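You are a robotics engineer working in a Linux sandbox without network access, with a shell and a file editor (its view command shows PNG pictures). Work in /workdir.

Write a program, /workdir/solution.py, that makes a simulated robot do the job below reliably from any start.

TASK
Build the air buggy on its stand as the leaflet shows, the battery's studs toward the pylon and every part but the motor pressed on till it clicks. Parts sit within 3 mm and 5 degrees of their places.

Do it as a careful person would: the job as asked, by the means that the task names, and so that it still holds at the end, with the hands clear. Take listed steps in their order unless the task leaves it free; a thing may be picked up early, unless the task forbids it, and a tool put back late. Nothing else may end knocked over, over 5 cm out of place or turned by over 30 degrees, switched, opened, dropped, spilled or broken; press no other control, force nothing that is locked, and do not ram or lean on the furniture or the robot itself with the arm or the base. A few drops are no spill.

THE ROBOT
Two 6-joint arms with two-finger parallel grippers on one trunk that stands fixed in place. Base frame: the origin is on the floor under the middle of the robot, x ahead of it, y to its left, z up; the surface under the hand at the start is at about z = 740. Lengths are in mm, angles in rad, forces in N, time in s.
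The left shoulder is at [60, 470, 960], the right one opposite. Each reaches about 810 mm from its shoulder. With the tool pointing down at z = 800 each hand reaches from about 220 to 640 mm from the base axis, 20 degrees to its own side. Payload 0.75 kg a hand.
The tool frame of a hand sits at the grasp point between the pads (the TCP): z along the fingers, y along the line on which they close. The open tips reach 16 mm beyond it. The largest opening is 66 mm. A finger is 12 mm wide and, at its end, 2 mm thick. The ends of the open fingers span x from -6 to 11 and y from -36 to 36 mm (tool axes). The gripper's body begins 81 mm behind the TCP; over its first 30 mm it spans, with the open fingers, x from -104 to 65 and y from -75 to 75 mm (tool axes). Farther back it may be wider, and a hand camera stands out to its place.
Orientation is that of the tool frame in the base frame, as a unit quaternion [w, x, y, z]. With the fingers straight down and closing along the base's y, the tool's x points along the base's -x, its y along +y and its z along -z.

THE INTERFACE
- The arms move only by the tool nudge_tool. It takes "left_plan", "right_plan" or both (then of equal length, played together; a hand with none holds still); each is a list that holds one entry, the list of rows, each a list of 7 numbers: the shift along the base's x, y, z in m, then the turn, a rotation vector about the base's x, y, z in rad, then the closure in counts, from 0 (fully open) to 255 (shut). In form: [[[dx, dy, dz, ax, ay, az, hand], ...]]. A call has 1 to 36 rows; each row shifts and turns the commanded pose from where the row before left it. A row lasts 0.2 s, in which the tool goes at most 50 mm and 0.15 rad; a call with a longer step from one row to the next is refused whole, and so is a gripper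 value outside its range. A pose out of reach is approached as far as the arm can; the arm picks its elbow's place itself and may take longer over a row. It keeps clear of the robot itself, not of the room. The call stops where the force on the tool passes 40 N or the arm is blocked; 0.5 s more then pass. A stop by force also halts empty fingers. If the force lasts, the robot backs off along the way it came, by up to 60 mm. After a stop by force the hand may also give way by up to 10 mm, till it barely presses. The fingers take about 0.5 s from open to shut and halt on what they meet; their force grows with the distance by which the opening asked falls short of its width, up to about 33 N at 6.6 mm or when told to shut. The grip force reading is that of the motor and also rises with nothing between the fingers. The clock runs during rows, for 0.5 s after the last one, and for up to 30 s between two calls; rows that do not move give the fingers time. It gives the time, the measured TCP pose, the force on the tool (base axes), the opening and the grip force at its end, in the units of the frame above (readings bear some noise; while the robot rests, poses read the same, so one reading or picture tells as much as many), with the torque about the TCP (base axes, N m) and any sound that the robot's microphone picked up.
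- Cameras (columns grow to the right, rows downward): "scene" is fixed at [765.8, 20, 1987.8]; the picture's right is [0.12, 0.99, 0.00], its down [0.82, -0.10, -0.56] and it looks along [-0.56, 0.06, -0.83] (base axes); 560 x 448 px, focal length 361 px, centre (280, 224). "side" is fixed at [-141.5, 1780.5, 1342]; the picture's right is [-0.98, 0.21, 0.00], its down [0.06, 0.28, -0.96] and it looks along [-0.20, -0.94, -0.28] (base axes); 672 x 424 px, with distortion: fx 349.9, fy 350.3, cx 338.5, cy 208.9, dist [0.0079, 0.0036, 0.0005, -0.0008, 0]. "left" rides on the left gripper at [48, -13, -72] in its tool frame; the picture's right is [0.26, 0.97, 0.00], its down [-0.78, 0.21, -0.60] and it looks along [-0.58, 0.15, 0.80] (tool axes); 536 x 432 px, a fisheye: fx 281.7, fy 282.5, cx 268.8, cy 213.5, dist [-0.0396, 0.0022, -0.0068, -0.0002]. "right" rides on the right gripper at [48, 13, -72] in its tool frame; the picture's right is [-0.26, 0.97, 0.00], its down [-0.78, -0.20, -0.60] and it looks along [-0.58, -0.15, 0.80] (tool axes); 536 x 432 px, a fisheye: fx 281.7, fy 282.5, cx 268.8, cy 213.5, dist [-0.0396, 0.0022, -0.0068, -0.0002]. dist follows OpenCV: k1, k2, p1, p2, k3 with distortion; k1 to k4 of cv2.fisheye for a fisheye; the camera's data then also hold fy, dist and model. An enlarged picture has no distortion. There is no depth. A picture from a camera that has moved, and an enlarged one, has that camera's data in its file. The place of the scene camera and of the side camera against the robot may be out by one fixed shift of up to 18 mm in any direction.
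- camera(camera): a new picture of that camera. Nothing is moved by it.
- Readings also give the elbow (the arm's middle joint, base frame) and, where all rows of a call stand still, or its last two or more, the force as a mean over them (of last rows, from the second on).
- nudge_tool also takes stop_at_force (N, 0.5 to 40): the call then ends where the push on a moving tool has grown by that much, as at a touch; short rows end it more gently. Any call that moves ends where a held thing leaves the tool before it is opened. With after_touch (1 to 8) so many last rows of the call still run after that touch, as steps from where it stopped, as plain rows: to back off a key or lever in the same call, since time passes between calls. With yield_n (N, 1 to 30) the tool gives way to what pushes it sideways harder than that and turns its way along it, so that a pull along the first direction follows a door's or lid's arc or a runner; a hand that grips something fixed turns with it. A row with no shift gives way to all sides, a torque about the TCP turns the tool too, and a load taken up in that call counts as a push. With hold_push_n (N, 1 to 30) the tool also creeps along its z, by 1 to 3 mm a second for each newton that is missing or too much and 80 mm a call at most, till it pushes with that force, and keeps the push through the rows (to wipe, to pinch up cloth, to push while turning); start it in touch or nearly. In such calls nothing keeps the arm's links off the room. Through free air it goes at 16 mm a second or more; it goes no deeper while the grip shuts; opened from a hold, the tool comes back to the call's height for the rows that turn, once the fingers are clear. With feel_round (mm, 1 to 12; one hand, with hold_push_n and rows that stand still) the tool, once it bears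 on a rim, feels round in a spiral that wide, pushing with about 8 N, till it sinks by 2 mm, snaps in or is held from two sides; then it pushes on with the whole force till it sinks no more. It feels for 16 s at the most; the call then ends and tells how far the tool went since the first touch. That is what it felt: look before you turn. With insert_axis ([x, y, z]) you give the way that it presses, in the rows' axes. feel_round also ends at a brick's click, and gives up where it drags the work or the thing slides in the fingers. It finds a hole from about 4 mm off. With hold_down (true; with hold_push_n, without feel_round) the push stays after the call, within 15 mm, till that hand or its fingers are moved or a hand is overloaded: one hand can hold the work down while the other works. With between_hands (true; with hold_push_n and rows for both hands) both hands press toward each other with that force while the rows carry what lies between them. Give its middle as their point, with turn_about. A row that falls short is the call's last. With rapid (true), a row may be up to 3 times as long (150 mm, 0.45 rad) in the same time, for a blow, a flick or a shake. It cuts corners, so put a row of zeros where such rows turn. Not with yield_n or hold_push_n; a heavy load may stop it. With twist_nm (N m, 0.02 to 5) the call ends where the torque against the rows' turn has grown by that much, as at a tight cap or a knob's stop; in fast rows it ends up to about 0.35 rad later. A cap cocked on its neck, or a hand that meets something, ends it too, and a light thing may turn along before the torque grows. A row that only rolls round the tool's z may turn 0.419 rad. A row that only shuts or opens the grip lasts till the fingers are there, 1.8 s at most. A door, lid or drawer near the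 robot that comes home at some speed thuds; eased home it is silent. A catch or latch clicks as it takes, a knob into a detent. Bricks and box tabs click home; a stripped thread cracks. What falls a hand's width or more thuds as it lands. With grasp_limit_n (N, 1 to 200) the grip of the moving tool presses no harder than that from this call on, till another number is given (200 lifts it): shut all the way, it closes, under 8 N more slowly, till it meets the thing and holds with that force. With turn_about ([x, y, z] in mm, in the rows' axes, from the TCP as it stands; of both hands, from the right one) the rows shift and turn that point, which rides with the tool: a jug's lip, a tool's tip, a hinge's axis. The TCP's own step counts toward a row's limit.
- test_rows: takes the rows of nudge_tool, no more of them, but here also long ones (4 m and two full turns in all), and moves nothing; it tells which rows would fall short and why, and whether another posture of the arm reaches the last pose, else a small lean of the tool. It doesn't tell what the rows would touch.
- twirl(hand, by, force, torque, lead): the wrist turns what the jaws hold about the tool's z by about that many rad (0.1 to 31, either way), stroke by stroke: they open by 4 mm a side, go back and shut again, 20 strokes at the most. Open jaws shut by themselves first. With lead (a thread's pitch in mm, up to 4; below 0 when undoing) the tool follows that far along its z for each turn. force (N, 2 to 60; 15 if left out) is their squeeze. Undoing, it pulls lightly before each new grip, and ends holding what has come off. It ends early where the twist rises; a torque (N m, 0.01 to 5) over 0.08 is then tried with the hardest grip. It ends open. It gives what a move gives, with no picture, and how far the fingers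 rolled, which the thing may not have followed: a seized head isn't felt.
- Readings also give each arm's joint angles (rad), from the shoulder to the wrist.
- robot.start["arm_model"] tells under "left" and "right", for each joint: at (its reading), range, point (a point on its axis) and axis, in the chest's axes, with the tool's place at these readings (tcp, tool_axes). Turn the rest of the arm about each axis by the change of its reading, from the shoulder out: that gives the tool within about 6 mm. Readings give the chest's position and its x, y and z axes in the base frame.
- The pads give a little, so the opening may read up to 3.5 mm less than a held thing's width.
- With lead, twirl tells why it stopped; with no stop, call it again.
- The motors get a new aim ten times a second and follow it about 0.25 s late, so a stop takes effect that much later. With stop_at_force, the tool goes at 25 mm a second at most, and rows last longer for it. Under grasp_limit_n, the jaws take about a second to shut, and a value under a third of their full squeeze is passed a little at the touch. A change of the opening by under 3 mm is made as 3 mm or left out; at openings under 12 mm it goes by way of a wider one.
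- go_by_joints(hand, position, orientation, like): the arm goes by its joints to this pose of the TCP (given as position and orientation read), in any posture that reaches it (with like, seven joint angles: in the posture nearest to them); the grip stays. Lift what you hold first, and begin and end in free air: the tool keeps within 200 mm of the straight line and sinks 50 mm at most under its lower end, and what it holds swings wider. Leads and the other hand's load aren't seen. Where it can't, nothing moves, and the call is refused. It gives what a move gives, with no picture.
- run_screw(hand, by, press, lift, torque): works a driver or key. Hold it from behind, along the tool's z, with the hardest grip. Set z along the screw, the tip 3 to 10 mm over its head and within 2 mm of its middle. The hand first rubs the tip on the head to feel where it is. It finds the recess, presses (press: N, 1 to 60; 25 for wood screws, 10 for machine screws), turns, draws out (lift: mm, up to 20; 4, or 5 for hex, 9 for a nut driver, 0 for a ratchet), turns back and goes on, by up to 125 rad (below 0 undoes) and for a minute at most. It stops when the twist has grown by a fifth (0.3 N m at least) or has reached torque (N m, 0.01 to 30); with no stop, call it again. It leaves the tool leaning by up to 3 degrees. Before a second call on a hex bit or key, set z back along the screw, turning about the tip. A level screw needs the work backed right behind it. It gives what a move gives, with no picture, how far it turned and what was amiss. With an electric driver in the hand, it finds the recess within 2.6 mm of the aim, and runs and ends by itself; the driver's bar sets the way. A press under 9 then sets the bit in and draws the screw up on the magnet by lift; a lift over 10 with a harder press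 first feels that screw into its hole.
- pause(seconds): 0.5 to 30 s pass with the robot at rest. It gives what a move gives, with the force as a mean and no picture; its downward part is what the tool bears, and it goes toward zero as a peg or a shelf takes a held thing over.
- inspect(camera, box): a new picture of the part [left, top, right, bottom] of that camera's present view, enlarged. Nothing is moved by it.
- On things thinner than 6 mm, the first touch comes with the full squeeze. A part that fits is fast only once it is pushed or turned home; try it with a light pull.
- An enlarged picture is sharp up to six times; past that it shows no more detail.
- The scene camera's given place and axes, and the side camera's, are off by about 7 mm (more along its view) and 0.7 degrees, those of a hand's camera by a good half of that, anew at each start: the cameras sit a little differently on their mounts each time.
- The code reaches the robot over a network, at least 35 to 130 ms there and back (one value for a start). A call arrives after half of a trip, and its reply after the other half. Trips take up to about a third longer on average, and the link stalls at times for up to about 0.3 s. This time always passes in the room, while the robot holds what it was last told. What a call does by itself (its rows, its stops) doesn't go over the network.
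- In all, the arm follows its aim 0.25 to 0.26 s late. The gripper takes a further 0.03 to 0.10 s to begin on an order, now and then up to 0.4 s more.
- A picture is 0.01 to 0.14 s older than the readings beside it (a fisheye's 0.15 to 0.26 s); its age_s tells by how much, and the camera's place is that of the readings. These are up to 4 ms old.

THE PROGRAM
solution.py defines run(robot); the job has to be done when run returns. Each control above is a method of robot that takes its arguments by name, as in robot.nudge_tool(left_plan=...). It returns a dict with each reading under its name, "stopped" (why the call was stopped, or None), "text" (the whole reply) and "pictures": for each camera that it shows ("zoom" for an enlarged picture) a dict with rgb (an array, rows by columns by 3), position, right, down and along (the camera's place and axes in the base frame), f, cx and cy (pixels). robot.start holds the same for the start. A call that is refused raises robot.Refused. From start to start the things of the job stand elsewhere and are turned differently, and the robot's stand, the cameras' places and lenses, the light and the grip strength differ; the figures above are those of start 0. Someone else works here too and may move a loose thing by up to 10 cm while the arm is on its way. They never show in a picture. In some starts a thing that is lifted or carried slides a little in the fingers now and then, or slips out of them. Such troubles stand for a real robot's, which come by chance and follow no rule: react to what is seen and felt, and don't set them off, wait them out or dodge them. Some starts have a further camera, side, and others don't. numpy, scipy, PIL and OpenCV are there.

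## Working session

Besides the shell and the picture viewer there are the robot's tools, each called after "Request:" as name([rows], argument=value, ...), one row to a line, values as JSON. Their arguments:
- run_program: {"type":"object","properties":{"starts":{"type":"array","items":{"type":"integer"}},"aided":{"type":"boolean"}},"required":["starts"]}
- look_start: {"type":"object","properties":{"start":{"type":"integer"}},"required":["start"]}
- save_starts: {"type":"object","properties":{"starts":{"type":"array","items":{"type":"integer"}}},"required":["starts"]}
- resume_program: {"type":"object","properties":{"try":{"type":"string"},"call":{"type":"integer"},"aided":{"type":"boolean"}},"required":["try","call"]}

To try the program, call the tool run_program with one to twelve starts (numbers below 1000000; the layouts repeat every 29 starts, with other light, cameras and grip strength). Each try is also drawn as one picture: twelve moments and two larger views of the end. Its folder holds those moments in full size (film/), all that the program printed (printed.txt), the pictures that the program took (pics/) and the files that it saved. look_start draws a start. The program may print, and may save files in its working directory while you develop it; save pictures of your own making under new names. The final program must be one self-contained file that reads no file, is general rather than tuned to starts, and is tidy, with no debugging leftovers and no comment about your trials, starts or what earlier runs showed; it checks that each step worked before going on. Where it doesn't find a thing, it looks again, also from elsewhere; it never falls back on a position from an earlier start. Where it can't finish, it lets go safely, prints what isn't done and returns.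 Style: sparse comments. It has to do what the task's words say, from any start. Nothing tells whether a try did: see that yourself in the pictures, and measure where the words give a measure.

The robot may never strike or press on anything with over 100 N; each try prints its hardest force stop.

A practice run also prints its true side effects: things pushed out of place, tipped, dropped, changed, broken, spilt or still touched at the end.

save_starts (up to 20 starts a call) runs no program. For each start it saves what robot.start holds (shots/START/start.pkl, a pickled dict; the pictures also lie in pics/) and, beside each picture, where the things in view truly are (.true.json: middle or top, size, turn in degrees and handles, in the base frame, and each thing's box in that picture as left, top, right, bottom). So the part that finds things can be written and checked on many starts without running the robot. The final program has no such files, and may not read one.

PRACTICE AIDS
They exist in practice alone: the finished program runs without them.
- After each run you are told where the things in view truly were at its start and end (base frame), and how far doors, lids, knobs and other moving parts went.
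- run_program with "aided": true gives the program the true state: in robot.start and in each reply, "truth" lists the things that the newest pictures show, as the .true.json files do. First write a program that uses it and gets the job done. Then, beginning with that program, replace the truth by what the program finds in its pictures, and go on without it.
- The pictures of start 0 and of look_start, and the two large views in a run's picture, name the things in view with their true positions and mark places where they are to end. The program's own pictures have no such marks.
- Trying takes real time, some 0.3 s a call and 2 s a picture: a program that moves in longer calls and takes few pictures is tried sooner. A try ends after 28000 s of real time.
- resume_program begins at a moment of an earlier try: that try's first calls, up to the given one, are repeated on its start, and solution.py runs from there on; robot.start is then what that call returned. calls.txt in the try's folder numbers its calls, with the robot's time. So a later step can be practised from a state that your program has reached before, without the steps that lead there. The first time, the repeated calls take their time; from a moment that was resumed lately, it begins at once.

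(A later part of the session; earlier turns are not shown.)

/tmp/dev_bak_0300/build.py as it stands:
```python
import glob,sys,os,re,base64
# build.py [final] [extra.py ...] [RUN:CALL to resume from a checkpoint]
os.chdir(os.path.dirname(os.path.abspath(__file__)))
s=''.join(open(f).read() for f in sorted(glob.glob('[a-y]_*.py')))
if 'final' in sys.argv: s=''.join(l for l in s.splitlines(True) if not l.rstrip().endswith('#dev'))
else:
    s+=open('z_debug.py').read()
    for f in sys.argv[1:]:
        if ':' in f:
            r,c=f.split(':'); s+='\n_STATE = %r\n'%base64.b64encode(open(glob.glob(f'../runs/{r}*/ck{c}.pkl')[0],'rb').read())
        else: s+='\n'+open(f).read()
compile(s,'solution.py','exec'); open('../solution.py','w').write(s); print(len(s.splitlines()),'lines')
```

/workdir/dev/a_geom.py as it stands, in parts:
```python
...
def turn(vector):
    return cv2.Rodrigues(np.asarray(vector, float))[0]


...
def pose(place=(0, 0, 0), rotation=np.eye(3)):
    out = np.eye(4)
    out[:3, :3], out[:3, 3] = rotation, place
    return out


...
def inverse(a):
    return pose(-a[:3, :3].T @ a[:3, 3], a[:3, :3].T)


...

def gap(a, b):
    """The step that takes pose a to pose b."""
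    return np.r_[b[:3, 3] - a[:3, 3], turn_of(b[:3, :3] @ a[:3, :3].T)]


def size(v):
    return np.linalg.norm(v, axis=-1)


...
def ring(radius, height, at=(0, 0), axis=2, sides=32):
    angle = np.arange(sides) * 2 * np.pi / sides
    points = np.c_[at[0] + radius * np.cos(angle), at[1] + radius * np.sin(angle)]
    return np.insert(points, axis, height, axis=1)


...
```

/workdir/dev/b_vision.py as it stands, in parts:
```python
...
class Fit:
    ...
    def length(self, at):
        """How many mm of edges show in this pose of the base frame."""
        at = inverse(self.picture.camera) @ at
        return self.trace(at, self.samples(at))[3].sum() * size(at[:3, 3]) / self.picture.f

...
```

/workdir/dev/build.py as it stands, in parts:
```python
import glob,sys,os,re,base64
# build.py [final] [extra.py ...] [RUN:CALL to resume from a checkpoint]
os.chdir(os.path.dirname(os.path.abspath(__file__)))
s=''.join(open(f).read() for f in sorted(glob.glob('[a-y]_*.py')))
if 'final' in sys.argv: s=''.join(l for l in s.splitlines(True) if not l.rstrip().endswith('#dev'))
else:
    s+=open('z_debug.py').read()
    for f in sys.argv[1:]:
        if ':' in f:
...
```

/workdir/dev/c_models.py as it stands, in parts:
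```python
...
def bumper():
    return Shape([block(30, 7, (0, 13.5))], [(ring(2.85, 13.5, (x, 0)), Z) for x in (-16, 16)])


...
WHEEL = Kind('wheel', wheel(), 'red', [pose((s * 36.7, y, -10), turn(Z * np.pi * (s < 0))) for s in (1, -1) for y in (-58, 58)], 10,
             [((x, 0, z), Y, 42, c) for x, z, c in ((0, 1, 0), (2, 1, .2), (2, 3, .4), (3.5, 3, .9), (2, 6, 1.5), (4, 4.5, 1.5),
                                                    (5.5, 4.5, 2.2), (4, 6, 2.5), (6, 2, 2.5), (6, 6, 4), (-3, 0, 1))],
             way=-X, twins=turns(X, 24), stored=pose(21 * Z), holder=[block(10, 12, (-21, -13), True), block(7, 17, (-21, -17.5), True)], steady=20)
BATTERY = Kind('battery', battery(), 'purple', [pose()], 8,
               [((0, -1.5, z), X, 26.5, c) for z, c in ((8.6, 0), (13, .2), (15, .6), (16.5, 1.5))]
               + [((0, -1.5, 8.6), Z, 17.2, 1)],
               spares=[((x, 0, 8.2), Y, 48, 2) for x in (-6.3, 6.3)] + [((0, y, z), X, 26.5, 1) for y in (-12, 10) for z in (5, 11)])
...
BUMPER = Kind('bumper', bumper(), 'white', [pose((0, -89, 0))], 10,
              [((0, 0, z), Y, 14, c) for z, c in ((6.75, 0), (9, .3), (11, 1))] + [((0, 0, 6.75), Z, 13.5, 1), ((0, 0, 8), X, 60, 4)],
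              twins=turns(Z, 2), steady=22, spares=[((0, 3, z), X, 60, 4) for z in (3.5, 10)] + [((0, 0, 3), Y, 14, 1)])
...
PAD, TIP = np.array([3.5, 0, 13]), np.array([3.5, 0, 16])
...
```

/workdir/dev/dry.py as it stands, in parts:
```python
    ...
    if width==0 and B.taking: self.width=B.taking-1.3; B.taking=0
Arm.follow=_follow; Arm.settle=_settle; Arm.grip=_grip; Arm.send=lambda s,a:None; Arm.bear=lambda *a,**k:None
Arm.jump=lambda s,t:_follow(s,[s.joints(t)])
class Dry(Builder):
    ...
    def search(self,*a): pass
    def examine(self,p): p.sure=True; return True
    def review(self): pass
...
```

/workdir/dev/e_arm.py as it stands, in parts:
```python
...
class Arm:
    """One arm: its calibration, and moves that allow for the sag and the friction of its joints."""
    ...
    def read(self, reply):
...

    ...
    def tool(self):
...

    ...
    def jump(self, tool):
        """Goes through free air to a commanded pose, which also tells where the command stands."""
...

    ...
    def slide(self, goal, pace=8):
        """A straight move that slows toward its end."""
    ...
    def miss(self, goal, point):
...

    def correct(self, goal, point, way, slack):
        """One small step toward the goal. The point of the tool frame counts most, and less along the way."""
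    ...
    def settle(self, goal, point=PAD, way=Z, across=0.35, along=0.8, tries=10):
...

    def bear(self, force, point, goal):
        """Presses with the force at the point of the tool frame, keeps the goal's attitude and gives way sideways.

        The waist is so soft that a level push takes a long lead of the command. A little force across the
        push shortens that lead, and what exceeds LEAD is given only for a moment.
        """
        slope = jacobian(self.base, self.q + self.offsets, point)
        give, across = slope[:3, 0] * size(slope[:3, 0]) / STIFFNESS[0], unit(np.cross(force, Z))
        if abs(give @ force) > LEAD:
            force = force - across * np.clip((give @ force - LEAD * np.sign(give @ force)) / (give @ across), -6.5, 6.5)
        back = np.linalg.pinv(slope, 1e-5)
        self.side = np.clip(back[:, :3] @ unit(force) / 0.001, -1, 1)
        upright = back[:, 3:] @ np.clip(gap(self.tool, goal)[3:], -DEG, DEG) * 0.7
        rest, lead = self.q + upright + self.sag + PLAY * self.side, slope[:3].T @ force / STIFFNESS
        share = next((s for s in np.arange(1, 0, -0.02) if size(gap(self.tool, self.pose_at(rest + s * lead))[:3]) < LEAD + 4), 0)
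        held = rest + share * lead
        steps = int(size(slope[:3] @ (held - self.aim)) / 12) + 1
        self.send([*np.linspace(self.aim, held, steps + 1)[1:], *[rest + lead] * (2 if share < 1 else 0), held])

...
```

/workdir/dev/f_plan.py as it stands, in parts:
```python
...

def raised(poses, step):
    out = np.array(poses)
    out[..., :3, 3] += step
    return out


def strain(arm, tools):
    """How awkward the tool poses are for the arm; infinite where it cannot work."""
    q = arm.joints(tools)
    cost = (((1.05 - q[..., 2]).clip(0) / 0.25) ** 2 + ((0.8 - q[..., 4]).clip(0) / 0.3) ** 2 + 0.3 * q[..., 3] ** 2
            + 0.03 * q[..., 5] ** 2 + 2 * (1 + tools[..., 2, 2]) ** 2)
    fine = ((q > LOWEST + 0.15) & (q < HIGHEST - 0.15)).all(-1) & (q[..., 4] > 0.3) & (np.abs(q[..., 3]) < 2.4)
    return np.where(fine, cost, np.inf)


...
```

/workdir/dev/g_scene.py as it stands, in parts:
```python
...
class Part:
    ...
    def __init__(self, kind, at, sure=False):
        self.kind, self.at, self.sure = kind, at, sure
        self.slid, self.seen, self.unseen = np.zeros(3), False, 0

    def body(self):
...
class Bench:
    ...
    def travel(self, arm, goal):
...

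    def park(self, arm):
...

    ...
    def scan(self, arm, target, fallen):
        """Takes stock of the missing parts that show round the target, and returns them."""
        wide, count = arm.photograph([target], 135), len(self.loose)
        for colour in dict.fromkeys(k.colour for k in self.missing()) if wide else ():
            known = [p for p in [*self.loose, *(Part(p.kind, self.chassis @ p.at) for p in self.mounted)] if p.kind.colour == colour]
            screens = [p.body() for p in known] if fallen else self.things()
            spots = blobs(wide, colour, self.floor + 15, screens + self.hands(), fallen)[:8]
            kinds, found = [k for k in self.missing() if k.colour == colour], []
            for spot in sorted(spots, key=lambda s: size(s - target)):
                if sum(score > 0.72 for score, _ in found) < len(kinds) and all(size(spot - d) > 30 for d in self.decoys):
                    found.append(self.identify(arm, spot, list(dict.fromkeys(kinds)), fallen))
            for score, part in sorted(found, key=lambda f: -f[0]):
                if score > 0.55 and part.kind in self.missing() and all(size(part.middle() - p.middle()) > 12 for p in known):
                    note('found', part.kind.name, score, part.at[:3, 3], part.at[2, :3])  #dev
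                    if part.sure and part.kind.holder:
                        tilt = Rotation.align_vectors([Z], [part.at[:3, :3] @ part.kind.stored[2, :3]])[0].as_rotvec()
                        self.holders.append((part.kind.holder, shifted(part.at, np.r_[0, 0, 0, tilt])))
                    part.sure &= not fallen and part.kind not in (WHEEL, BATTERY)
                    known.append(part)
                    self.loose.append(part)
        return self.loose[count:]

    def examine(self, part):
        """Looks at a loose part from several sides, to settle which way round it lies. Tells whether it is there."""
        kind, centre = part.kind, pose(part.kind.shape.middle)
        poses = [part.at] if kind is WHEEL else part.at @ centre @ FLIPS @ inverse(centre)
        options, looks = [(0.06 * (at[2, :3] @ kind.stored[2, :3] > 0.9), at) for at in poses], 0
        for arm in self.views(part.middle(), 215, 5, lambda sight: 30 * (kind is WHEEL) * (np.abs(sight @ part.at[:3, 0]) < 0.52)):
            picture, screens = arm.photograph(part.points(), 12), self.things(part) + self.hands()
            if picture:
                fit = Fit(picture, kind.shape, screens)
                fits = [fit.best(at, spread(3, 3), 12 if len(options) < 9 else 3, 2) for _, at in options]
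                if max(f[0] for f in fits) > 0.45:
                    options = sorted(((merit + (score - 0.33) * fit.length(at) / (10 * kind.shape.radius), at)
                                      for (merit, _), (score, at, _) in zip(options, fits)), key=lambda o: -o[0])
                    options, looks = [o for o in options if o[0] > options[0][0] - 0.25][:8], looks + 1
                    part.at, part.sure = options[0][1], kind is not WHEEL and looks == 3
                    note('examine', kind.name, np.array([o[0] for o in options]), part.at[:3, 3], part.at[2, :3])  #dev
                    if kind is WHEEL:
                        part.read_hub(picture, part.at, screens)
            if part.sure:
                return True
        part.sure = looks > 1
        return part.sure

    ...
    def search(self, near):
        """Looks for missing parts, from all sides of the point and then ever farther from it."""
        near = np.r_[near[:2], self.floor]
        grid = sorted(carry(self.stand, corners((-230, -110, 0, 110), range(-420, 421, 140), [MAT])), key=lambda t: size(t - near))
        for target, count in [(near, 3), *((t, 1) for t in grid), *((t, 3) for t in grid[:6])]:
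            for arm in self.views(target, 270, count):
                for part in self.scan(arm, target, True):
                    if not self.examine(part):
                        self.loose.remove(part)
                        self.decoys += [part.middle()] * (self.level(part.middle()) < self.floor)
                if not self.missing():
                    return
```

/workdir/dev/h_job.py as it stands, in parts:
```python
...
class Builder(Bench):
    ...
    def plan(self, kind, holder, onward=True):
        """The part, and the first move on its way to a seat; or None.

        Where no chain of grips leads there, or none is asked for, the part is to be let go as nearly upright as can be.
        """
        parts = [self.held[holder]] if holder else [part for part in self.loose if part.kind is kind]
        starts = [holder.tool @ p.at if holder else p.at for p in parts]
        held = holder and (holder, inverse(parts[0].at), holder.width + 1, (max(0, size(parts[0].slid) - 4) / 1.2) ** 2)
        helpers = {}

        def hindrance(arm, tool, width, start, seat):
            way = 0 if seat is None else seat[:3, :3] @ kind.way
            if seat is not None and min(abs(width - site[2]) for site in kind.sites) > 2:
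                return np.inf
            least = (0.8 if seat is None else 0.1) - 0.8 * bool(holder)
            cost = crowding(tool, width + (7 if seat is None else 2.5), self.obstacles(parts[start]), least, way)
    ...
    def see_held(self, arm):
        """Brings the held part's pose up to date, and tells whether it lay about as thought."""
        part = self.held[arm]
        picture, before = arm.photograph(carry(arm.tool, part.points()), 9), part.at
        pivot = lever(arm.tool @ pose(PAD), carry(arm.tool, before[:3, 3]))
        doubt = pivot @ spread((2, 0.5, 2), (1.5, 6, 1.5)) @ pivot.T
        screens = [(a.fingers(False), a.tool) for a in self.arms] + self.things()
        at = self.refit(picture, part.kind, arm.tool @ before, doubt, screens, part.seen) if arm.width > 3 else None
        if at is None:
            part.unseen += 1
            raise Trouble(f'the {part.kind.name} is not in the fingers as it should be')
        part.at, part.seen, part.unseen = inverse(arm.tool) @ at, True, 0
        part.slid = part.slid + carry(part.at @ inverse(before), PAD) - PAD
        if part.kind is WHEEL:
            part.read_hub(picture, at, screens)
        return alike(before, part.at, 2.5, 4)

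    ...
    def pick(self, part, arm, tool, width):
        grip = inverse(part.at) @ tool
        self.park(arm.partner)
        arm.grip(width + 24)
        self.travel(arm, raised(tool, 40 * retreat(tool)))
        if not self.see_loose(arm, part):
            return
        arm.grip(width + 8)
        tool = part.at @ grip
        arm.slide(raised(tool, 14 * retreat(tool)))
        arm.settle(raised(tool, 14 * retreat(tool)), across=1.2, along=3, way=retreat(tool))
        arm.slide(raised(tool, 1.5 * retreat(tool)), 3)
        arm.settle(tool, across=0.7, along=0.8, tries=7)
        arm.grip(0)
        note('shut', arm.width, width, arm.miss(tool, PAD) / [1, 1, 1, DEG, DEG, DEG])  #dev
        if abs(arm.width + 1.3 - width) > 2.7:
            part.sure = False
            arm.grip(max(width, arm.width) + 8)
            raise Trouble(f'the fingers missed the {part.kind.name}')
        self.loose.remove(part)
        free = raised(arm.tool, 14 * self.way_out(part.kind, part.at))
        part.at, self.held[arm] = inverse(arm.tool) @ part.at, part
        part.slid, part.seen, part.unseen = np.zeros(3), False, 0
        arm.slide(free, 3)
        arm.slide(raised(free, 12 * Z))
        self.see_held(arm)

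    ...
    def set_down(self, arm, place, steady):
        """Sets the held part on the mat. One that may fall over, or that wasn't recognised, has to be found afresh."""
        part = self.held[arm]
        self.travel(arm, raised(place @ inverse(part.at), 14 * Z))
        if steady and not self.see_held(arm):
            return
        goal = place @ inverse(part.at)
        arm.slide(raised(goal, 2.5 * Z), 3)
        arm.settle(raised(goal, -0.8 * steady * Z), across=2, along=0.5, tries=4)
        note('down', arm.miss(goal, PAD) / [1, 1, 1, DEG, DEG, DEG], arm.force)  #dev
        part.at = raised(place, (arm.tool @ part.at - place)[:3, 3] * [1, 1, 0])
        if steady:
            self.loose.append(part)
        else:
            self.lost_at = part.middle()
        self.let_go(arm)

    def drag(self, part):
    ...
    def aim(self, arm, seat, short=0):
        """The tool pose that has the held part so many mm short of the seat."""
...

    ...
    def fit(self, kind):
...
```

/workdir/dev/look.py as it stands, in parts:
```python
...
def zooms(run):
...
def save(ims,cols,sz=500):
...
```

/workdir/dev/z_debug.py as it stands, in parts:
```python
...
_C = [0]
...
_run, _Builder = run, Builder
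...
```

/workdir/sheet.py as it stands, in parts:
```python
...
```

```bash
cd /workdir; python sheet.py 036_start52 4 300 186 190 231 232 235 237 238 250; ./lg2 036_start52 958 977; ./lg2 036_start52 1231 1300 '\] (in|bear|buggy|steady|plan|seated|shut) ' | head -30
```

```text
[958 p239 776s] part bumper 0.76 [-0.01 0.01 0.02 0.01 0.07 -0.02]
[959 p239 777s] in 11.06 [-0.45 0.46 -0.] [0.15 -0.11 -0.07] [0.5 0.4 0.4]
[960 p239 778s] in 10.69 [0.34 -0.73 0.] [0.11 -0.11 -0.21] [0.4 -0.3 1.2]
[961 p239 778s] in 10.58 [0.21 -0.84 0.] [0.06 -0.04 -0.21] [1. 1.7 0.9]
[962 p239 779s] in 10.50 [-0.06 -0.47 -0.] [-0.01 -0.11 -0.06] [-0.9 -0.8 0.5]
[963 p239 780s] in 9.79 [-1.57 -0.82 -0.01] [-0.22 0.14 0.03] [0.6 1.8 4.]
[964 p239 781s] in 9.78 [-1.46 -0.74 -0.01] [-0.18 0.14 0.11] [3. 3.1 5.4]
[965 p239 781s] in 9.80 [-1.36 -0.8 -0.01] [-0.38 0.4 0.1] [4.9 3.6 9.2]
[966 p239 782s] in 9.63 [-0.71 -0.08 -0.] [-0.1 0.33 -0.01] [1.2 1.5 6.8]
[967 p239 783s] in 9.63 [-0.6 -0.06 -0.] [-0.08 0.3 0.1] [-1.1 -1.3 4.6]
[968 p239 783s] bear 4 9.49 [-0.6 -0.07 -0.] [-0.06 0.28 0.1] [-0.5 -1.3 9.1]
[969 p239 784s] bear 7 9.42 [-0.64 -0.13 -0.] [-0.21 0.18 0.11] [-3.1 -3.3 14.2]
[970 p239 785s] bear 10 9.41 [-0.67 -0.25 -0.] [-0.23 0.2 0.1] [-0.3 -1. 17.1]
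[971 p239 786s] bear 13 9.34 [-0.67 -0.15 -0.] [-0.28 0.27 0.11] [1.6 0.3 19.3]
[972 p239 786s] bear 16 9.33 [-0.59 -0.17 -0.] [-0.32 0.32 0.1] [0.4 -0.6 21.6]
[973 p239 787s] seated 0 10.62 [-1.58 -0.6 -0.01] [-0.19 0.44 0.23] [-2.6 -2. -0.5]
[977 p239 791s] TROUBLE the bumper did not go home
[1231 p269 1030s] do rR0
[1231 p269 1030s] TROUBLE the right arm cannot get there
[1233 p269 1031s] do rR0
[1233 p269 1031s] TROUBLE the right arm cannot get there
[1235 p269 1033s] do rR0
[1235 p269 1033s] TROUBLE the right arm cannot get there
[1237 p269 1034s] GAVE UP the right arm cannot get there
[1244 p269 1047s] down [0.66 -0.54 -0.47 -0.05 -0.03 -0.28] [-3.1 -6.1 1.5]
```

View /workdir/pics/a.png

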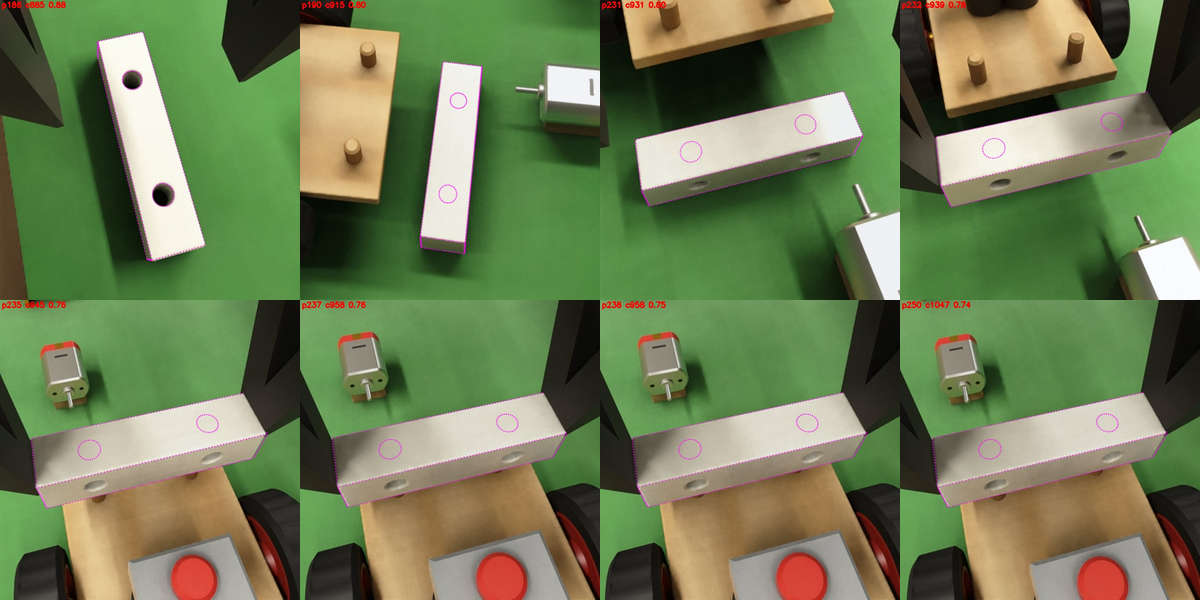

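```bash
cd /workdir/dev; python - <<'E'
exec(open('/workdir/dev/look.py').read())
Zs=zooms('036_start52'); F=[f for c,f in Zs if 916<=c<=940]+[f for c,f in Zs if 880<=c<=886]
print([(c) for c,f in Zs if 880<=c<=940])
save([np.array(Image.open(f).convert('RGB'))[::-1,::-1] for f in F],3,420)
E
```

```text
[880, 885, 896, 902, 909, 913, 915, 919, 923, 927, 931, 939]
```

View /workdir/pics/a.png

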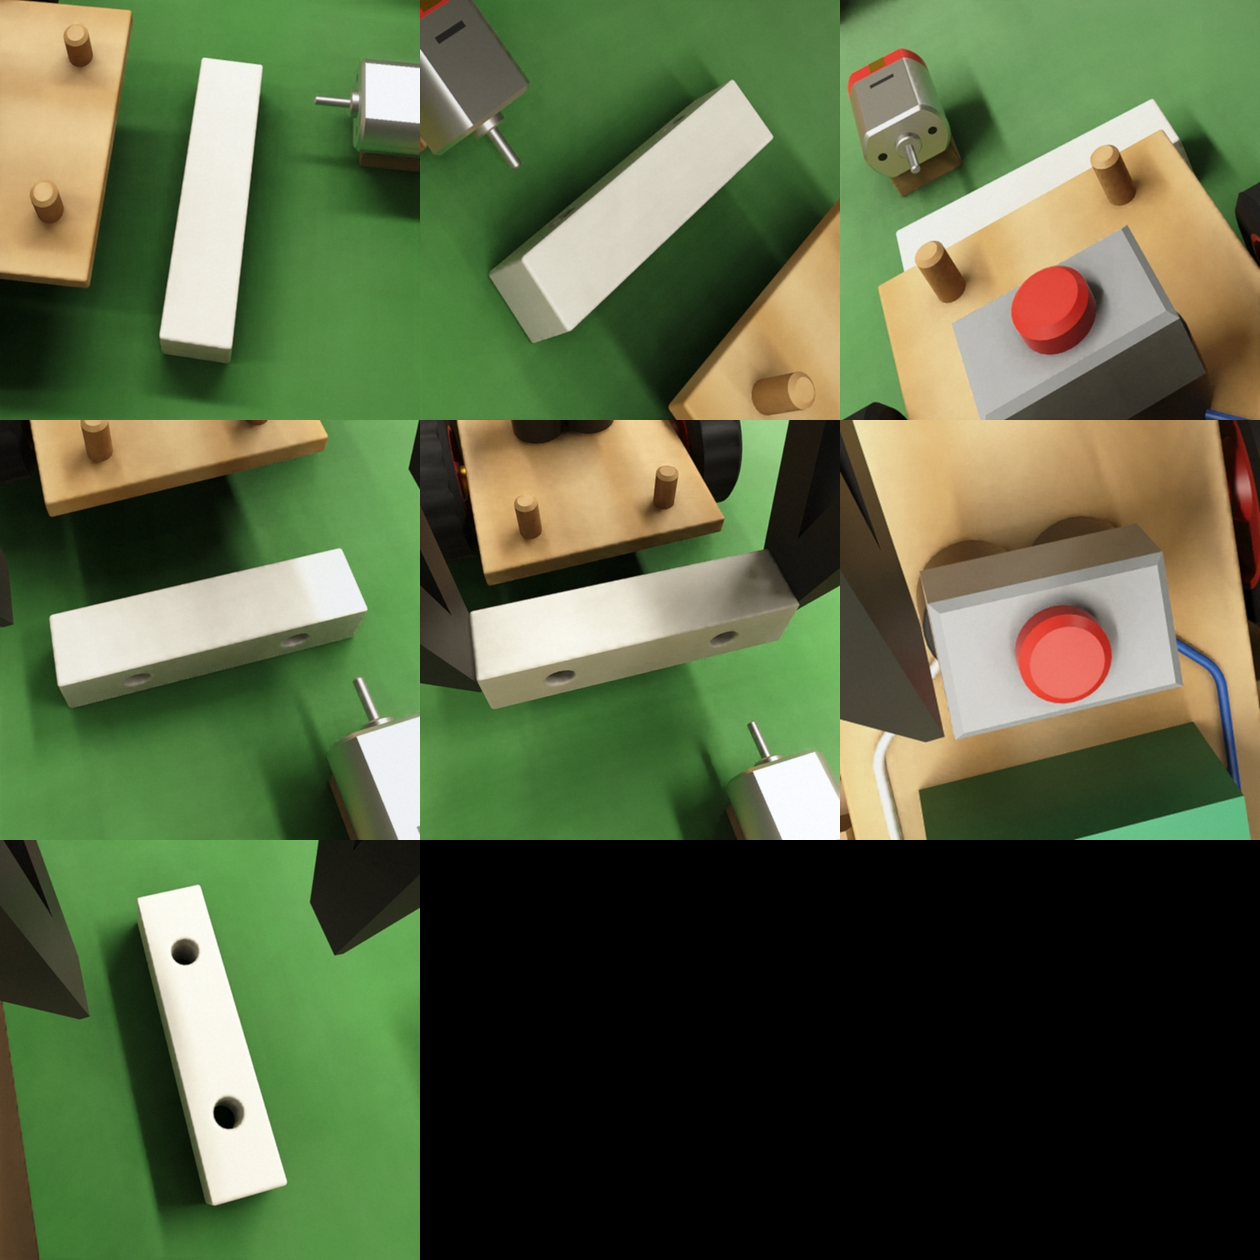

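```bash
cd /workdir; ./ed 036_start52:880 x_drop.txt <<'E' 2>&1 | tail -1
sub('c_models.py',("[(ring(2.85, 13.5, (x, 0)), Z) for x in (-16, 16)])","[(ring(r, z, (x, 0)), normal) for x in (-16, 16) for r, z, normal in ((2.85, 13.5, Z), (3.9, 0, -Z))])"))
sub('g_scene.py',("def examine(self, part):","def examine(self, part, bias=0.06):"),
("[(0.06 * (at[2, :3]","[(bias * (at[2, :3]"),("(score - 0.33) * fit.length(at)","(score - 0.4) * fit.length(at)"),
("if not self.examine(part):","if not self.examine(part, 0.015):"),
("        self.slid, self.seen, self.unseen = np.zeros(3), False, 0\n","        self.slid, self.seen, self.unseen, self.jams = np.zeros(3), False, 0, 0\n"))
sub('h_job.py',("part.slid, part.seen, part.unseen = np.zeros(3), False, 0","part.slid, part.seen, part.unseen, part.jams = np.zeros(3), False, 0, 0"),
("(max(0, size(parts[0].slid) - 4) / 1.2) ** 2)","(max(0, size(parts[0].slid) - 4) / 1.2) ** 2 + 30 * (parts[0].jams > 1))"),
("""            part.sure = False
            arm.slide(raised(arm.tool, way""","""            part.sure, part.jams = False, part.jams + 1
            arm.slide(raised(arm.tool, way"""),
("""        part = self.held[arm]
        self.travel(arm, raised(place @ inverse(part.at), 14 * Z))
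""","""        part = self.held[arm]
        self.park(arm.partner)
        self.travel(arm, raised(place @ inverse(part.at), (14 if steady else 35) * Z))
"""),
("""        arm.slide(raised(goal, 2.5 * Z), 3)
        arm.settle(raised(goal, -0.8 * steady * Z), across=2, along=0.5, tries=4)
""","""        if steady:
            arm.slide(raised(goal, 2.5 * Z), 3)
            arm.settle(raised(goal, -0.8 * Z), across=2, along=0.5, tries=4)
        else:
            arm.lower(goal)
"""),
("""            if not self.examine(part):
""","""            if not self.examine(part, 0.06 * (part.jams < 2)):
"""))
sub('g_scene.py',("def examine(self, part, bias=0.06):","def examine(self, part, bias):"))
sub('e_arm.py',("""    def bear(self, force""","""    def lower(self, goal):
        \"\"\"Sinks toward the goal in small steps, till it is there or something is in the way.\"\"\"
        heights = [np.inf, np.inf, -self.miss(goal, PAD)[2]]
        while 1 < heights[-1] < heights[-3] - 1:
            self.correct(raised(goal, max(heights[-1] - 4, 0) * Z), PAD, Z, 1)
            heights.append(-self.miss(goal, PAD)[2])

    def bear(self, force"""))
sub('dry.py',("def examine(self,p):","def examine(self,p,*a):"),("Arm.send=lambda","Arm.lower=_settle; Arm.send=lambda"))
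s=open('/workdir/dev/f_plan.py').read()
blk=s[s.index("def raised("):s.index("def strain(")]
sub('f_plan.py',(blk,""))
sub('a_geom.py',("def gap(",blk+"def gap("))
E
grep -n "^def \|^class " dev/a_geom.py | tr '\n' ' '
```

```text
1944 lines
19:class Trouble(Exception): 25:def turn(vector): 29:def turn_of(matrix): 33:def pose(place=(0, 0, 0), rotation=np.eye(3)): 39:def spin(vector): 43:def inverse(a): 47:def carry(a, points): 51:def shifted(a, step): 56:def raised(poses, step): 62:def gap(a, b): 67:def size(v): 71:def unit(v): 75:def skew(v): 79:def lever(frame, point): 85:def spread(shift, tilt, axes=np.eye(3)): 93:class Solid: 123:def corners(xs, ys, zs): 127:def block(xs, ys, zs, plain=False): 131:def bevelled(x, y, low, high, bevel): 135:def ring(radius, height, at=(0, 0), axis=2, sides=32): 141:def lathe(profile, at=(0, 0), axis=2, sides=32, **looks): 145:def walls(axis, outer, thick, half, low, high, chamfer, middle=0): 153:def frame(x, y, thick, *heights): 157:class Shape: 215:def clearance(first, second, limit): 226:def joined(bodies): 
```

Request:
resume_program(try="036_start52", call=880)

```text
start 52: the program ran to its end; ended at 2780 s after 726 calls; force stops 0; side effects: none; picture: runs/037_start52/film.png
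truly, at the start (base frame, mm): buggy motor middle [450.0, -230.0, 780.0], turned 0.0 degrees; buggy wheel middle [335.0, 177.0, 786.0], turned -90.0 degrees; buggy wheel middle [335.0, 101.0, 786.0], turned -90.0 degrees; buggy wheel middle [397.0, 177.0, 786.0], turned -90.0 degrees; buggy wheel middle [397.0, 101.0, 786.0], turned -90.0 degrees; motor pylon middle [520.0, -240.0, 791.0], turned -90.0 degrees; motor clamp middle [450.0, -315.0, 773.0], turned -90.0 degrees; buggy propeller middle [520.0, -320.0, 785.0], turned -90.0 degrees; purple block battery middle [375.0, -245.0, 774.0], turned -90.0 degrees; buggy cab middle [500.0, 140.0, 788.0], turned -90.0 degrees; roof beacon middle [385.0, -325.0, 783.0], turned -90.0 degrees; buggy switch middle [315.0, -240.0, 780.0], turned -90.0 degrees; buggy bumper middle [320.0, -315.0, 772.0], turned 0.0 degrees; rear right axle middle [398.0, -17.0, 787.0], turned to 0.0 degrees (shut 0.0, open 360.0); buggy chassis middle [430.0, -81.0, 795.0], turned -90.0 degrees; front right axle middle [398.0, -133.0, 787.0], turned to 0.0 degrees (shut 0.0, open 360.0)
truly, at the end (base frame, mm): buggy motor middle [450.0, -230.0, 780.0], turned 0.0 degrees; buggy wheel middle [393.0, -132.0, 787.0], turned -90.0 degrees; buggy wheel middle [466.0, -132.0, 787.0], turned -90.0 degrees; buggy wheel middle [393.0, -16.0, 787.0], turned 90.0 degrees; buggy wheel middle [466.0, -16.0, 787.0], turned -90.0 degrees; motor pylon middle [520.0, -239.0, 791.0], turned -90.0 degrees; motor clamp middle [450.0, -314.0, 773.0], turned -90.0 degrees; buggy propeller middle [520.0, -319.0, 785.0], turned -90.0 degrees; purple block battery middle [430.0, -74.0, 806.0], turned -89.0 degrees; buggy cab middle [430.0, -74.0, 821.0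], turned -90.0 degrees; roof beacon middle [385.0, -324.0, 783.0], turned -90.0 degrees; buggy switch middle [430.0, -128.0, 812.0], turned 90.0 degrees; buggy bumper middle [314.0, 26.0, 772.0], turned -34.0 degrees; buggy chassis middle [430.0, -81.0, 795.0], turned -90.0 degrees
truly, parts that move: rear right axle turns from 0 (shut) to 360 (open) degrees: 0 at the start, 0 to 0 on the way, 0 at the end; front right axle turns from 0 (shut) to 360 (open) degrees: 0 at the start, -9.1 to 0 on the way, -9.1 at the end; front left axle turns from 0 (shut) to 360 (open) degrees: 4 at the start, 3.8 to 4.7 on the way, 4.7 at the end
Stopped because the bumper did not go home. Not fitted: bumper, pylon, motor, clamp, propeller, beacon
```

```bash
cd /workdir; ./lg2 037_start52 0 1260 '\] (in|bear|buggy|steady|seated|shut) ' | head -70
```

```text
[880 p0 222s] CHECKPOINT 880 bumper
[880 p0 223s] plan bumper 0.70
[880 p0 223s] do rP11
[885 p1 227s] part bumper 0.88 [0.88 1. 0.11 1.64 0.15 0.24]
[897 p2 231s] part bumper 0.77 [0.37 0.41 0.71 0.58 1.25 1.54]
[897 p2 231s] plan bumper 0.36
[897 p2 231s] do rS11
[898 p2 233s] DROP bumper [-8.3 -102.09 41.18]
[903 p2 235s] TROUBLE the bumper is not in the fingers as it should be
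[910 p3 241s] review 0.75 [-0.05 0.36 -0.13 -0.02 0.06 1.01]
[916 p5 244s] try bumper 0 24 0.92 [426.71 -208.21 764.95] [-0.01 0.01 1.] 0.00 0.17
[916 p5 244s] found bumper 0.92 [426.71 -208.21 764.95] [-0.01 0.01 1.]
[920 p29 246s] examine bumper [0.36 0.36 0.29 0.29 0.27 0.27 0.21 0.2] [426.9 -208.44 764.54] [0. -0. 1.]
[924 p37 248s] examine bumper [0.81 0.81 0.57 0.57] [427.68 -209.08 764.43] [0. 0. 1.]
[928 p41 251s] examine bumper [1.13 1.13 0.92 0.92] [426.9 -208.37 764.95] [-0. -0. 1.]
[928 p41 251s] plan bumper 0.74
[928 p41 251s] do rP10
[933 p42 255s] part bumper 0.89 [0.21 -0.04 -0.56 0.74 -0.36 0.12]
[950 p43 261s] part bumper 0.77 [-0.1 0.11 1.05 -0.2 0.25 0.05]
[950 p43 261s] plan bumper 0.56
[950 p43 261s] do rS10
[955 p46 265s] part bumper 0.74 [0.05 -0.01 -0.06 -0.09 -0.02 0.01]
[969 p49 276s] part bumper 0.73 [-0.07 -0.01 0.06 -0.11 0.07 0.1]
[993 p49 294s] TROUBLE the bumper did not go home
[995 p49 295s] plan bumper 0.72
[995 p49 295s] do rS10
[1003 p52 305s] part bumper 0.82 [-0.09 0.02 -0.04 -0.28 0.12 0.22]
[1019 p55 318s] part bumper 0.83 [-0.06 0. -0.12 -0.19 0.05 0.02]
[1037 p55 334s] TROUBLE the bumper did not go home
[1039 p55 335s] plan bumper 6.84
[1039 p55 335s] do rR10
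[1045 p57 344s] part bumper 0.80 [-0.04 0.06 0.12 0.5 0.21 0.]
[1051 p57 349s] down [-0.77 -0.76 -0.12 -0.15 0.08 0.05] [-1.2 -3.9 4.2]
[1059 p81 354s] examine bumper [0.49 0.49 0.4 0.4 0.34 0.34 0.32 0.32] [319.73 -25.73 764.79] [0. 0.01 1.]
[1067 p89 360s] examine bumper [0.93 0.93 0.69 0.69] [319.55 -25.92 764.] [0.01 0. 1.]
[1071 p93 363s] examine bumper [1.4 1.4] [320.18 -25.22 764.73] [0. -0.01 1.]
[1071 p93 363s] plan bumper 0.73
[1071 p93 363s] do rP10
[1078 p94 370s] part bumper 0.92 [-0.63 -0.53 0.19 0.65 -0.01 0.32]
[1090 p95 375s] part bumper 0.78 [-0. 0.2 0.32 0.72 0.35 0.3]
[1090 p95 375s] plan bumper 0.49
[1090 p95 375s] do rS11
[1096 p98 381s] part bumper 0.82 [0.1 -0.01 0.1 0.14 -0.2 0.1]
[1114 p101 395s] part bumper 0.82 [0.03 -0.01 0.07 -0.02 -0.18 0.17]
[1136 p101 411s] TROUBLE the bumper did not go home
[1138 p101 412s] plan bumper 4.37
[1138 p101 412s] do rS10
[1146 p104 422s] part bumper 0.79 [0.21 0.03 0.14 0.01 -0.65 0.03]
[1161 p107 435s] part bumper 0.83 [-0.01 0.03 0.03 0.09 0.01 0.03]
[1185 p107 456s] TROUBLE the bumper did not go home
[1187 p107 457s] plan bumper 8.20
[1187 p107 457s] do rR11
[1192 p109 465s] part bumper 0.87 [0.05 -0.07 0.11 -0.21 -0.28 -0.03]
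[1198 p109 468s] down [0.32 -0.46 -0.24 -0.11 -0.13 0.17] [-0.5 -1. 5.7]
[1206 p133 473s] examine bumper [0.48 0.48 0.36 0.36 0.35 0.35 0.33 0.33] [318.06 -2.11 764.86] [0. -0.01 1.]
[1213 p141 478s] examine bumper [0.98 0.98] [318. -1.68 764.86] [-0. -0.01 1.]
[1219 p143 483s] examine bumper [1.41 1.41] [318.16 -1. 764.26] [0.01 0.02 1.]
[1219 p143 483s] plan bumper 2.23
[1219 p143 483s] do rP30
[1223 p144 486s] part bumper 0.90 [-0.41 -0.31 0.33 0.02 -0.1 -0.19]
[1234 p145 491s] part bumper 0.72 [0.41 1.24 0.71 0.18 -0.42 0.28]
[1234 p145 491s] plan bumper 0.80
[1234 p145 491s] do rS30
[1234 p145 492s] detour right 7 [(8.498484605651516), (6.199999999999216)]
[1240 p148 498s] part bumper 0.66 [0.2 -0. -0.99 0.04 0.02 0.43]
[1256 p151 513s] part bumper 0.70 [-0.07 -0.03 -0.02 -0.09 0.1 0.15]
```

```bash
cd /workdir; python sheet.py 037_start52 4 300 0 4 41 42 47 48 54 100; ./lg2 037_start52 966 993;  ./lg2 034_start52 690 726 | tail -32
```

```text
[967 p47 275s] buggy 0.84 [0.8 0.33 0.5 0.11 0.15 1.17]
[969 p49 276s] part bumper 0.73 [-0.07 -0.01 0.06 -0.11 0.07 0.1]
[970 p49 277s] in 11.70 [0.33 -0.74 -0.] [-0.13 -0.11 -0.27] [0.1 1. 1.1]
[971 p49 278s] in 10.01 [0.94 0.12 -0.] [-0.17 -0.15 0.01] [0.9 2. 0.9]
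[972 p49 278s] in 10.09 [0.05 1.24 0.] [0.14 0.11 -0.04] [-1.9 -1.2 1.1]
[973 p49 279s] in 10.00 [0.19 1.43 0.] [0.11 0.05 0.54] [-1.6 -1.4 1.]
[974 p49 280s] in 9.34 [0.24 -0.2 -0.] [-0.2 -0.15 0.26] [-3.6 -4.4 1.2]
[975 p49 280s] in 8.92 [-0.58 -0.21 0.] [-0.31 0.08 0.1] [-0.8 -0.3 6.]
[976 p49 281s] in 8.94 [-0.54 -0.15 0.] [-0.18 0.11 -0.01] [-0.8 -0.9 5.8]
[977 p49 282s] in 8.87 [-0.63 -0.16 0.] [-0.14 0.19 -0.11] [-1.1 -0.9 7.9]
[978 p49 282s] in 5.19 [0.1 0.39 0.] [-0.05 0.1 -0.2] [0.7 0.8 2.7]
[979 p49 283s] bear 4 3.64 [0.27 0.45 -0.] [0.01 0.01 -0.1] [1.4 1.6 2.7]
[980 p49 284s] bear 7 -0.06 [0.22 0.59 0.] [-0.17 0.09 0.01] [2.7 3.6 2.3]
[981 p49 284s] bear 10 -0.48 [0.18 0.56 0.] [-0.06 0.18 0.05] [0.2 0.3 12.3]
[982 p49 285s] bear 13 -0.59 [0.05 0.54 0.] [-0.1 0.22 0.05] [-0.1 0.1 18.2]
[983 p49 285s] bear 16 -0.61 [0.11 0.41 0.] [-0.13 0.25 -0.08] [0.7 -0.2 21.]
[984 p49 286s] bear 18 -0.61 [0.11 0.51 0.] [-0.12 0.25 -0.08] [1.1 0.8 23.2]
[985 p49 287s] bear 20 -0.71 [-0. 0.51 0.] [-0.12 0.27 -0.19] [-0.1 0.1 24.1]
[986 p49 287s] bear 22 -0.81 [-0.11 0.41 0.] [-0.17 0.34 -0.32] [1.4 1. 27.8]
[987 p49 288s] bear 25 -0.89 [-0.24 0.47 0.] [-0.27 0.43 -0.32] [-0.4 -0.5 29.1]
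[988 p49 288s] bear 28 -0.88 [-0.15 0.54 0.] [-0.16 0.46 -0.23] [-1. -0.1 29.6]
[989 p49 289s] seated 0 -0.40 [0.01 0.55 0.] [-0.24 0.29 -0.21] [0.5 0.3 -0.8]
[993 p49 294s] TROUBLE the bumper did not go home
[698 p237 772s] steady left 48.00 [0.36 1.97 2.16 0.89 -0.63 -0.87] [2.2 -3.3 22.1]
[700 p238 776s] buggy 0.85 [0.9 -0.1 0.34 -0.06 -0.18 -0.09]
[702 p240 778s] part bumper 0.74 [-0.03 0.03 0.08 -0.02 0.19 0.06]
[703 p240 779s] in 14.48 [0.33 -1.29 0.] [-0.25 0.15 -0.25] [3.2 1.9 -0.4]
[704 p240 780s] in 14.48 [0.14 -1. 0.] [-0.22 0.15 -0.11] [2. 2.5 -1.9]
[705 p240 781s] in 13.75 [-0.91 -0.01 -0.] [-0.26 0.3 0.05] [4.6 2.8 0.4]
[706 p240 781s] in 11.57 [-0.47 0.17 -0.] [0.17 0.26 -0.16] [-4.9 -3.4 -0.3]
[707 p240 782s] in 10.19 [-0.31 0.34 -0.] [0.2 0.08 -0.08] [-2.9 -2. 1.3]
[708 p240 783s] in 9.10 [-0.61 0.15 -0.] [0.18 0.11 -0.06] [-2.8 -0.7 1.2]
[709 p240 784s] in 8.91 [-0.5 -0.77 -0.] [-0.33 -0.04 0.09] [0.9 0.6 4.2]
[710 p240 785s] in 8.72 [-0.39 -0.77 0.] [-0.28 -0.06 0.31] [2.8 0.5 7.4]
[711 p240 785s] in 8.62 [-0.4 -0.73 0.] [-0.2 0.02 0.09] [3. 1.8 6.8]
[712 p240 786s] in 5.88 [0.38 -0.1 0.] [0.25 0.18 -0.31] [0.6 2.2 3.8]
[713 p240 787s] bear 4 2.30 [0.59 -0.08 0.] [0.33 0.14 -0.12] [1.5 1.6 2.8]
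[714 p240 788s] bear 7 0.21 [0.86 -0.26 0.] [0.24 -0.06 -0.02] [-1.3 -1.8 10.9]
[715 p240 788s] TEXT heard: snap
[715 p240 788s] bear 10 -0.99 [0.22 -0.52 0.] [0.01 0.08 0.15] [3.3 1.6 14.8]
[716 p240 789s] seated 1 -0.80 [0.31 -0.53 0.] [-0. 0.07 0.03] [-1.2 -1.3 0.1]
[724 p241 802s] buggy 0.84 [0. 0.84 0.51 -0.01 -0.02 0.06]
[726 p242 804s] part bumper 0.89 [-0.13 0.19 -0.5 1.25 -0.55 0.04]
[726 p242 804s] CHECKPOINT 726 pylon
[726 p242 805s] plan pylon 0.16
[726 p242 805s] do rP20
```

View /workdir/pics/a.png

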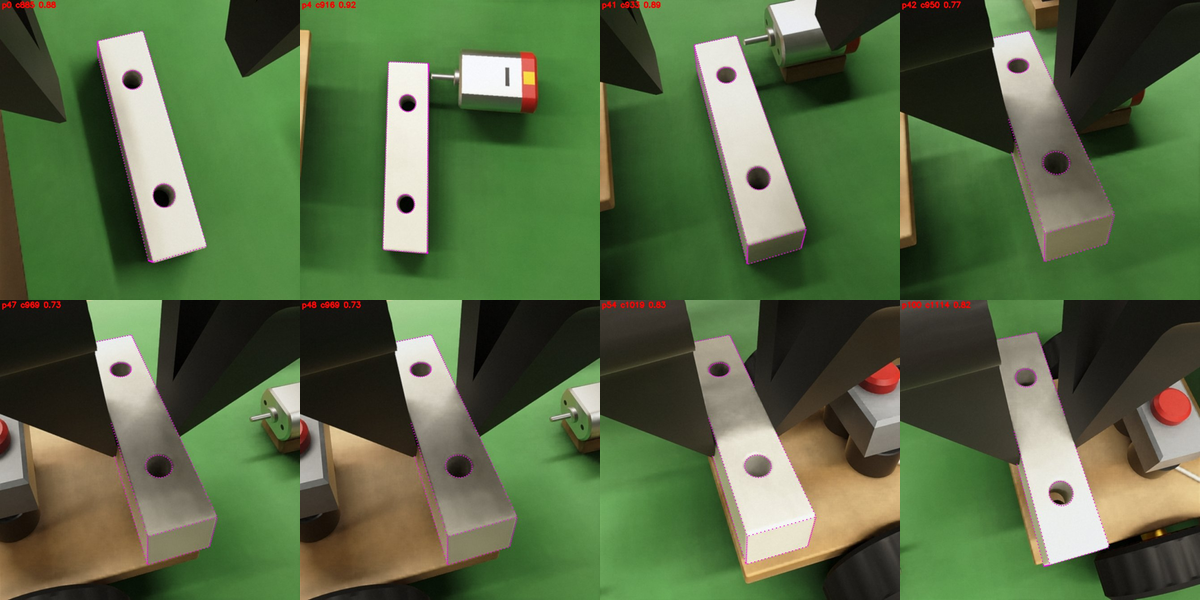

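```bash
cd /workdir; ./ed <<'E' 2>&1 | tail -1
sub('c_models.py',("[(ring(r, z, (x, 0)), normal) for x in (-16, 16) for r, z, normal in ((2.85, 13.5, Z), (3.9, 0, -Z))])","[(ring(2.85, z, (x, 0)), normal) for x in (-16, 16) for z, normal in ((13.5, Z), (0, -Z))])"))
sub('g_scene.py',("def examine(self, part, bias):","def examine(self, part):"),
("[(bias * (at[2, :3] @ kind.stored[2, :3] > 0.9), at)","[((0.015 if part.fallen else 0.06) * (at[2, :3] @ part.at[2, :3] > 0.9), at)"),
("if not self.examine(part, 0.015):","if not self.examine(part):"),
("        self.kind, self.at, self.sure = kind, at, sure\n","        self.kind, self.at, self.sure, self.fallen = kind, at, sure, False\n"),
("                    part.sure &= not fallen and part.kind not in (WHEEL, BATTERY)\n","                    part.sure, part.fallen = part.sure and not fallen and part.kind not in (WHEEL, BATTERY), fallen\n"))
sub('h_job.py',("if not self.examine(part, 0.06 * (part.jams < 2)):","if not self.examine(part):"),
("""            part.sure, part.jams = False, part.jams + 1
            arm.slide(raised(arm.tool, way * (arm.miss(self.aim(arm, seat, kind.travel + 9), PAD)[:3] @ way)), 2)
""","""            part.sure, part.jams, short = False, part.jams + 1, arm.miss(self.aim(arm, seat), PAD)[:3] @ way
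            arm.slide(raised(arm.tool, way * (short - kind.travel - 9)), 2)
            if part.fallen and kind in (BATTERY, BUMPER) and short < 1.5:
                # These look much the same upside down, and then go in without a click.
                part.at = part.at @ pose(kind.shape.middle, turn(Y * np.pi)) @ pose(-kind.shape.middle)
"""))
E
cd dev; python - <<'E'
import pickle,glob
f=glob.glob('/workdir/runs/037_start52/ck*.pkl'); print(f)
E
cat > x_up.txt <<'E'
_fit0 = Builder.fit
def _f(self, kind):
    if kind is BUMPER and _C[0] == 880: pass
    _fit0(self, kind)
E
grep -n "" /workdir/runs/037_start52/calls.txt | sed -n '1,2p;900,912p' | cut -c1-100
```

```text
1929 lines
['/workdir/runs/037_start52/ck880.pkl']
1:1 2.4 s go_by_joints
2:2 4.2 s go_by_joints
900:900 1566.1 s nudge_tool
901:901 1567.5 s nudge_tool
902:902 1568.2 s nudge_tool
903:903 1568.3 s inspect
904:904 1569.3 s nudge_tool
905:905 1570.5 s nudge_tool
906:906 1572.1 s nudge_tool
907:907 1574.9 s nudge_tool
908:908 1575.7 s nudge_tool
909:909 1576.5 s nudge_tool
910:910 1576.5 s inspect
911:911 1579.4 s nudge_tool
912:912 1580.2 s nudge_tool
```

```bash
cd /workdir/dev; cp x_drop.txt x_up.txt; cat >> x_up.txt <<'E'
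_PENDING[BUMPER] = 0
def _prep(self):
    _C[0] = 903
    for a in self.arms: a.read(a.robot.start); a.closure = 255 if a.name == 'right' else a.closure
    for a in self.arms: a.jump(a.tool)
    p = next(p for p in self.loose if p.kind is BUMPER); self.loose.remove(p); self.lost_at = self.arms[1].tool[:3, 3]
_Builder.prepare = _prep
E
python build.py 037_start52:880 x_up.txt
```

```text
1954 lines
```

Request:
resume_program(try="037_start52", call=903)

```text
start 52: the program ran to its end; ended at 3186 s after 916 calls; force stops 0; side effects: none; picture: runs/038_start52/film.png
truly, at the start (base frame, mm): buggy motor middle [450.0, -230.0, 780.0], turned 0.0 degrees; buggy wheel middle [335.0, 177.0, 786.0], turned -90.0 degrees; buggy wheel middle [335.0, 101.0, 786.0], turned -90.0 degrees; buggy wheel middle [397.0, 177.0, 786.0], turned -90.0 degrees; buggy wheel middle [397.0, 101.0, 786.0], turned -90.0 degrees; motor pylon middle [520.0, -240.0, 791.0], turned -90.0 degrees; motor clamp middle [450.0, -315.0, 773.0], turned -90.0 degrees; buggy propeller middle [520.0, -320.0, 785.0], turned -90.0 degrees; purple block battery middle [375.0, -245.0, 774.0], turned -90.0 degrees; buggy cab middle [500.0, 140.0, 788.0], turned -90.0 degrees; roof beacon middle [385.0, -325.0, 783.0], turned -90.0 degrees; buggy switch middle [315.0, -240.0, 780.0], turned -90.0 degrees; buggy bumper middle [320.0, -315.0, 772.0], turned 0.0 degrees; rear right axle middle [398.0, -17.0, 787.0], turned to 0.0 degrees (shut 0.0, open 360.0); buggy chassis middle [430.0, -81.0, 795.0], turned -90.0 degrees; front right axle middle [398.0, -133.0, 787.0], turned to 0.0 degrees (shut 0.0, open 360.0)
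truly, at the end (base frame, mm): buggy motor middle [450.0, -230.0, 780.0], turned 0.0 degrees; buggy wheel middle [393.0, -132.0, 787.0], turned -90.0 degrees; buggy wheel middle [466.0, -132.0, 787.0], turned -90.0 degrees; buggy wheel middle [393.0, -16.0, 787.0], turned 90.0 degrees; buggy wheel middle [466.0, -16.0, 787.0], turned -90.0 degrees; motor pylon middle [520.0, -239.0, 791.0], turned -90.0 degrees; motor clamp middle [450.0, -314.0, 773.0], turned -90.0 degrees; buggy propeller middle [520.0, -319.0, 785.0], turned -90.0 degrees; buggy cab middle [429.0, -74.0, 821.0], turned -90.0 degrees; roof beacon middle [385.0, -324.0, 783.0], turned -90.0 degrees; buggy switch middle [429.0, -128.0, 812.0], turned 90.0 degrees; buggy bumper middle [315.0, 25.0, 772.0], turned 140.0 degrees; front right axle middle [397.0, -132.0, 787.0], turned to -9.0 degrees (shut 0.0, open 360.0); buggy chassis middle [429.0, -80.0, 795.0], turned -90.0 degrees
truly, parts that move: rear right axle turns from 0 (shut) to 360 (open) degrees: 0 at the start, 0 to 60.5 on the way, 60.4 at the end; front right axle turns from 0 (shut) to 360 (open) degrees: 0 at the start, -9 to 0 on the way, -9 at the end; front left axle turns from 0 (shut) to 360 (open) degrees: 4.2 at the start, 4.2 to 4.3 on the way, 4.3 at the end
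Stopped because the bumper did not go home. Not fitted: bumper, pylon, motor, clamp, propeller, beacon
```

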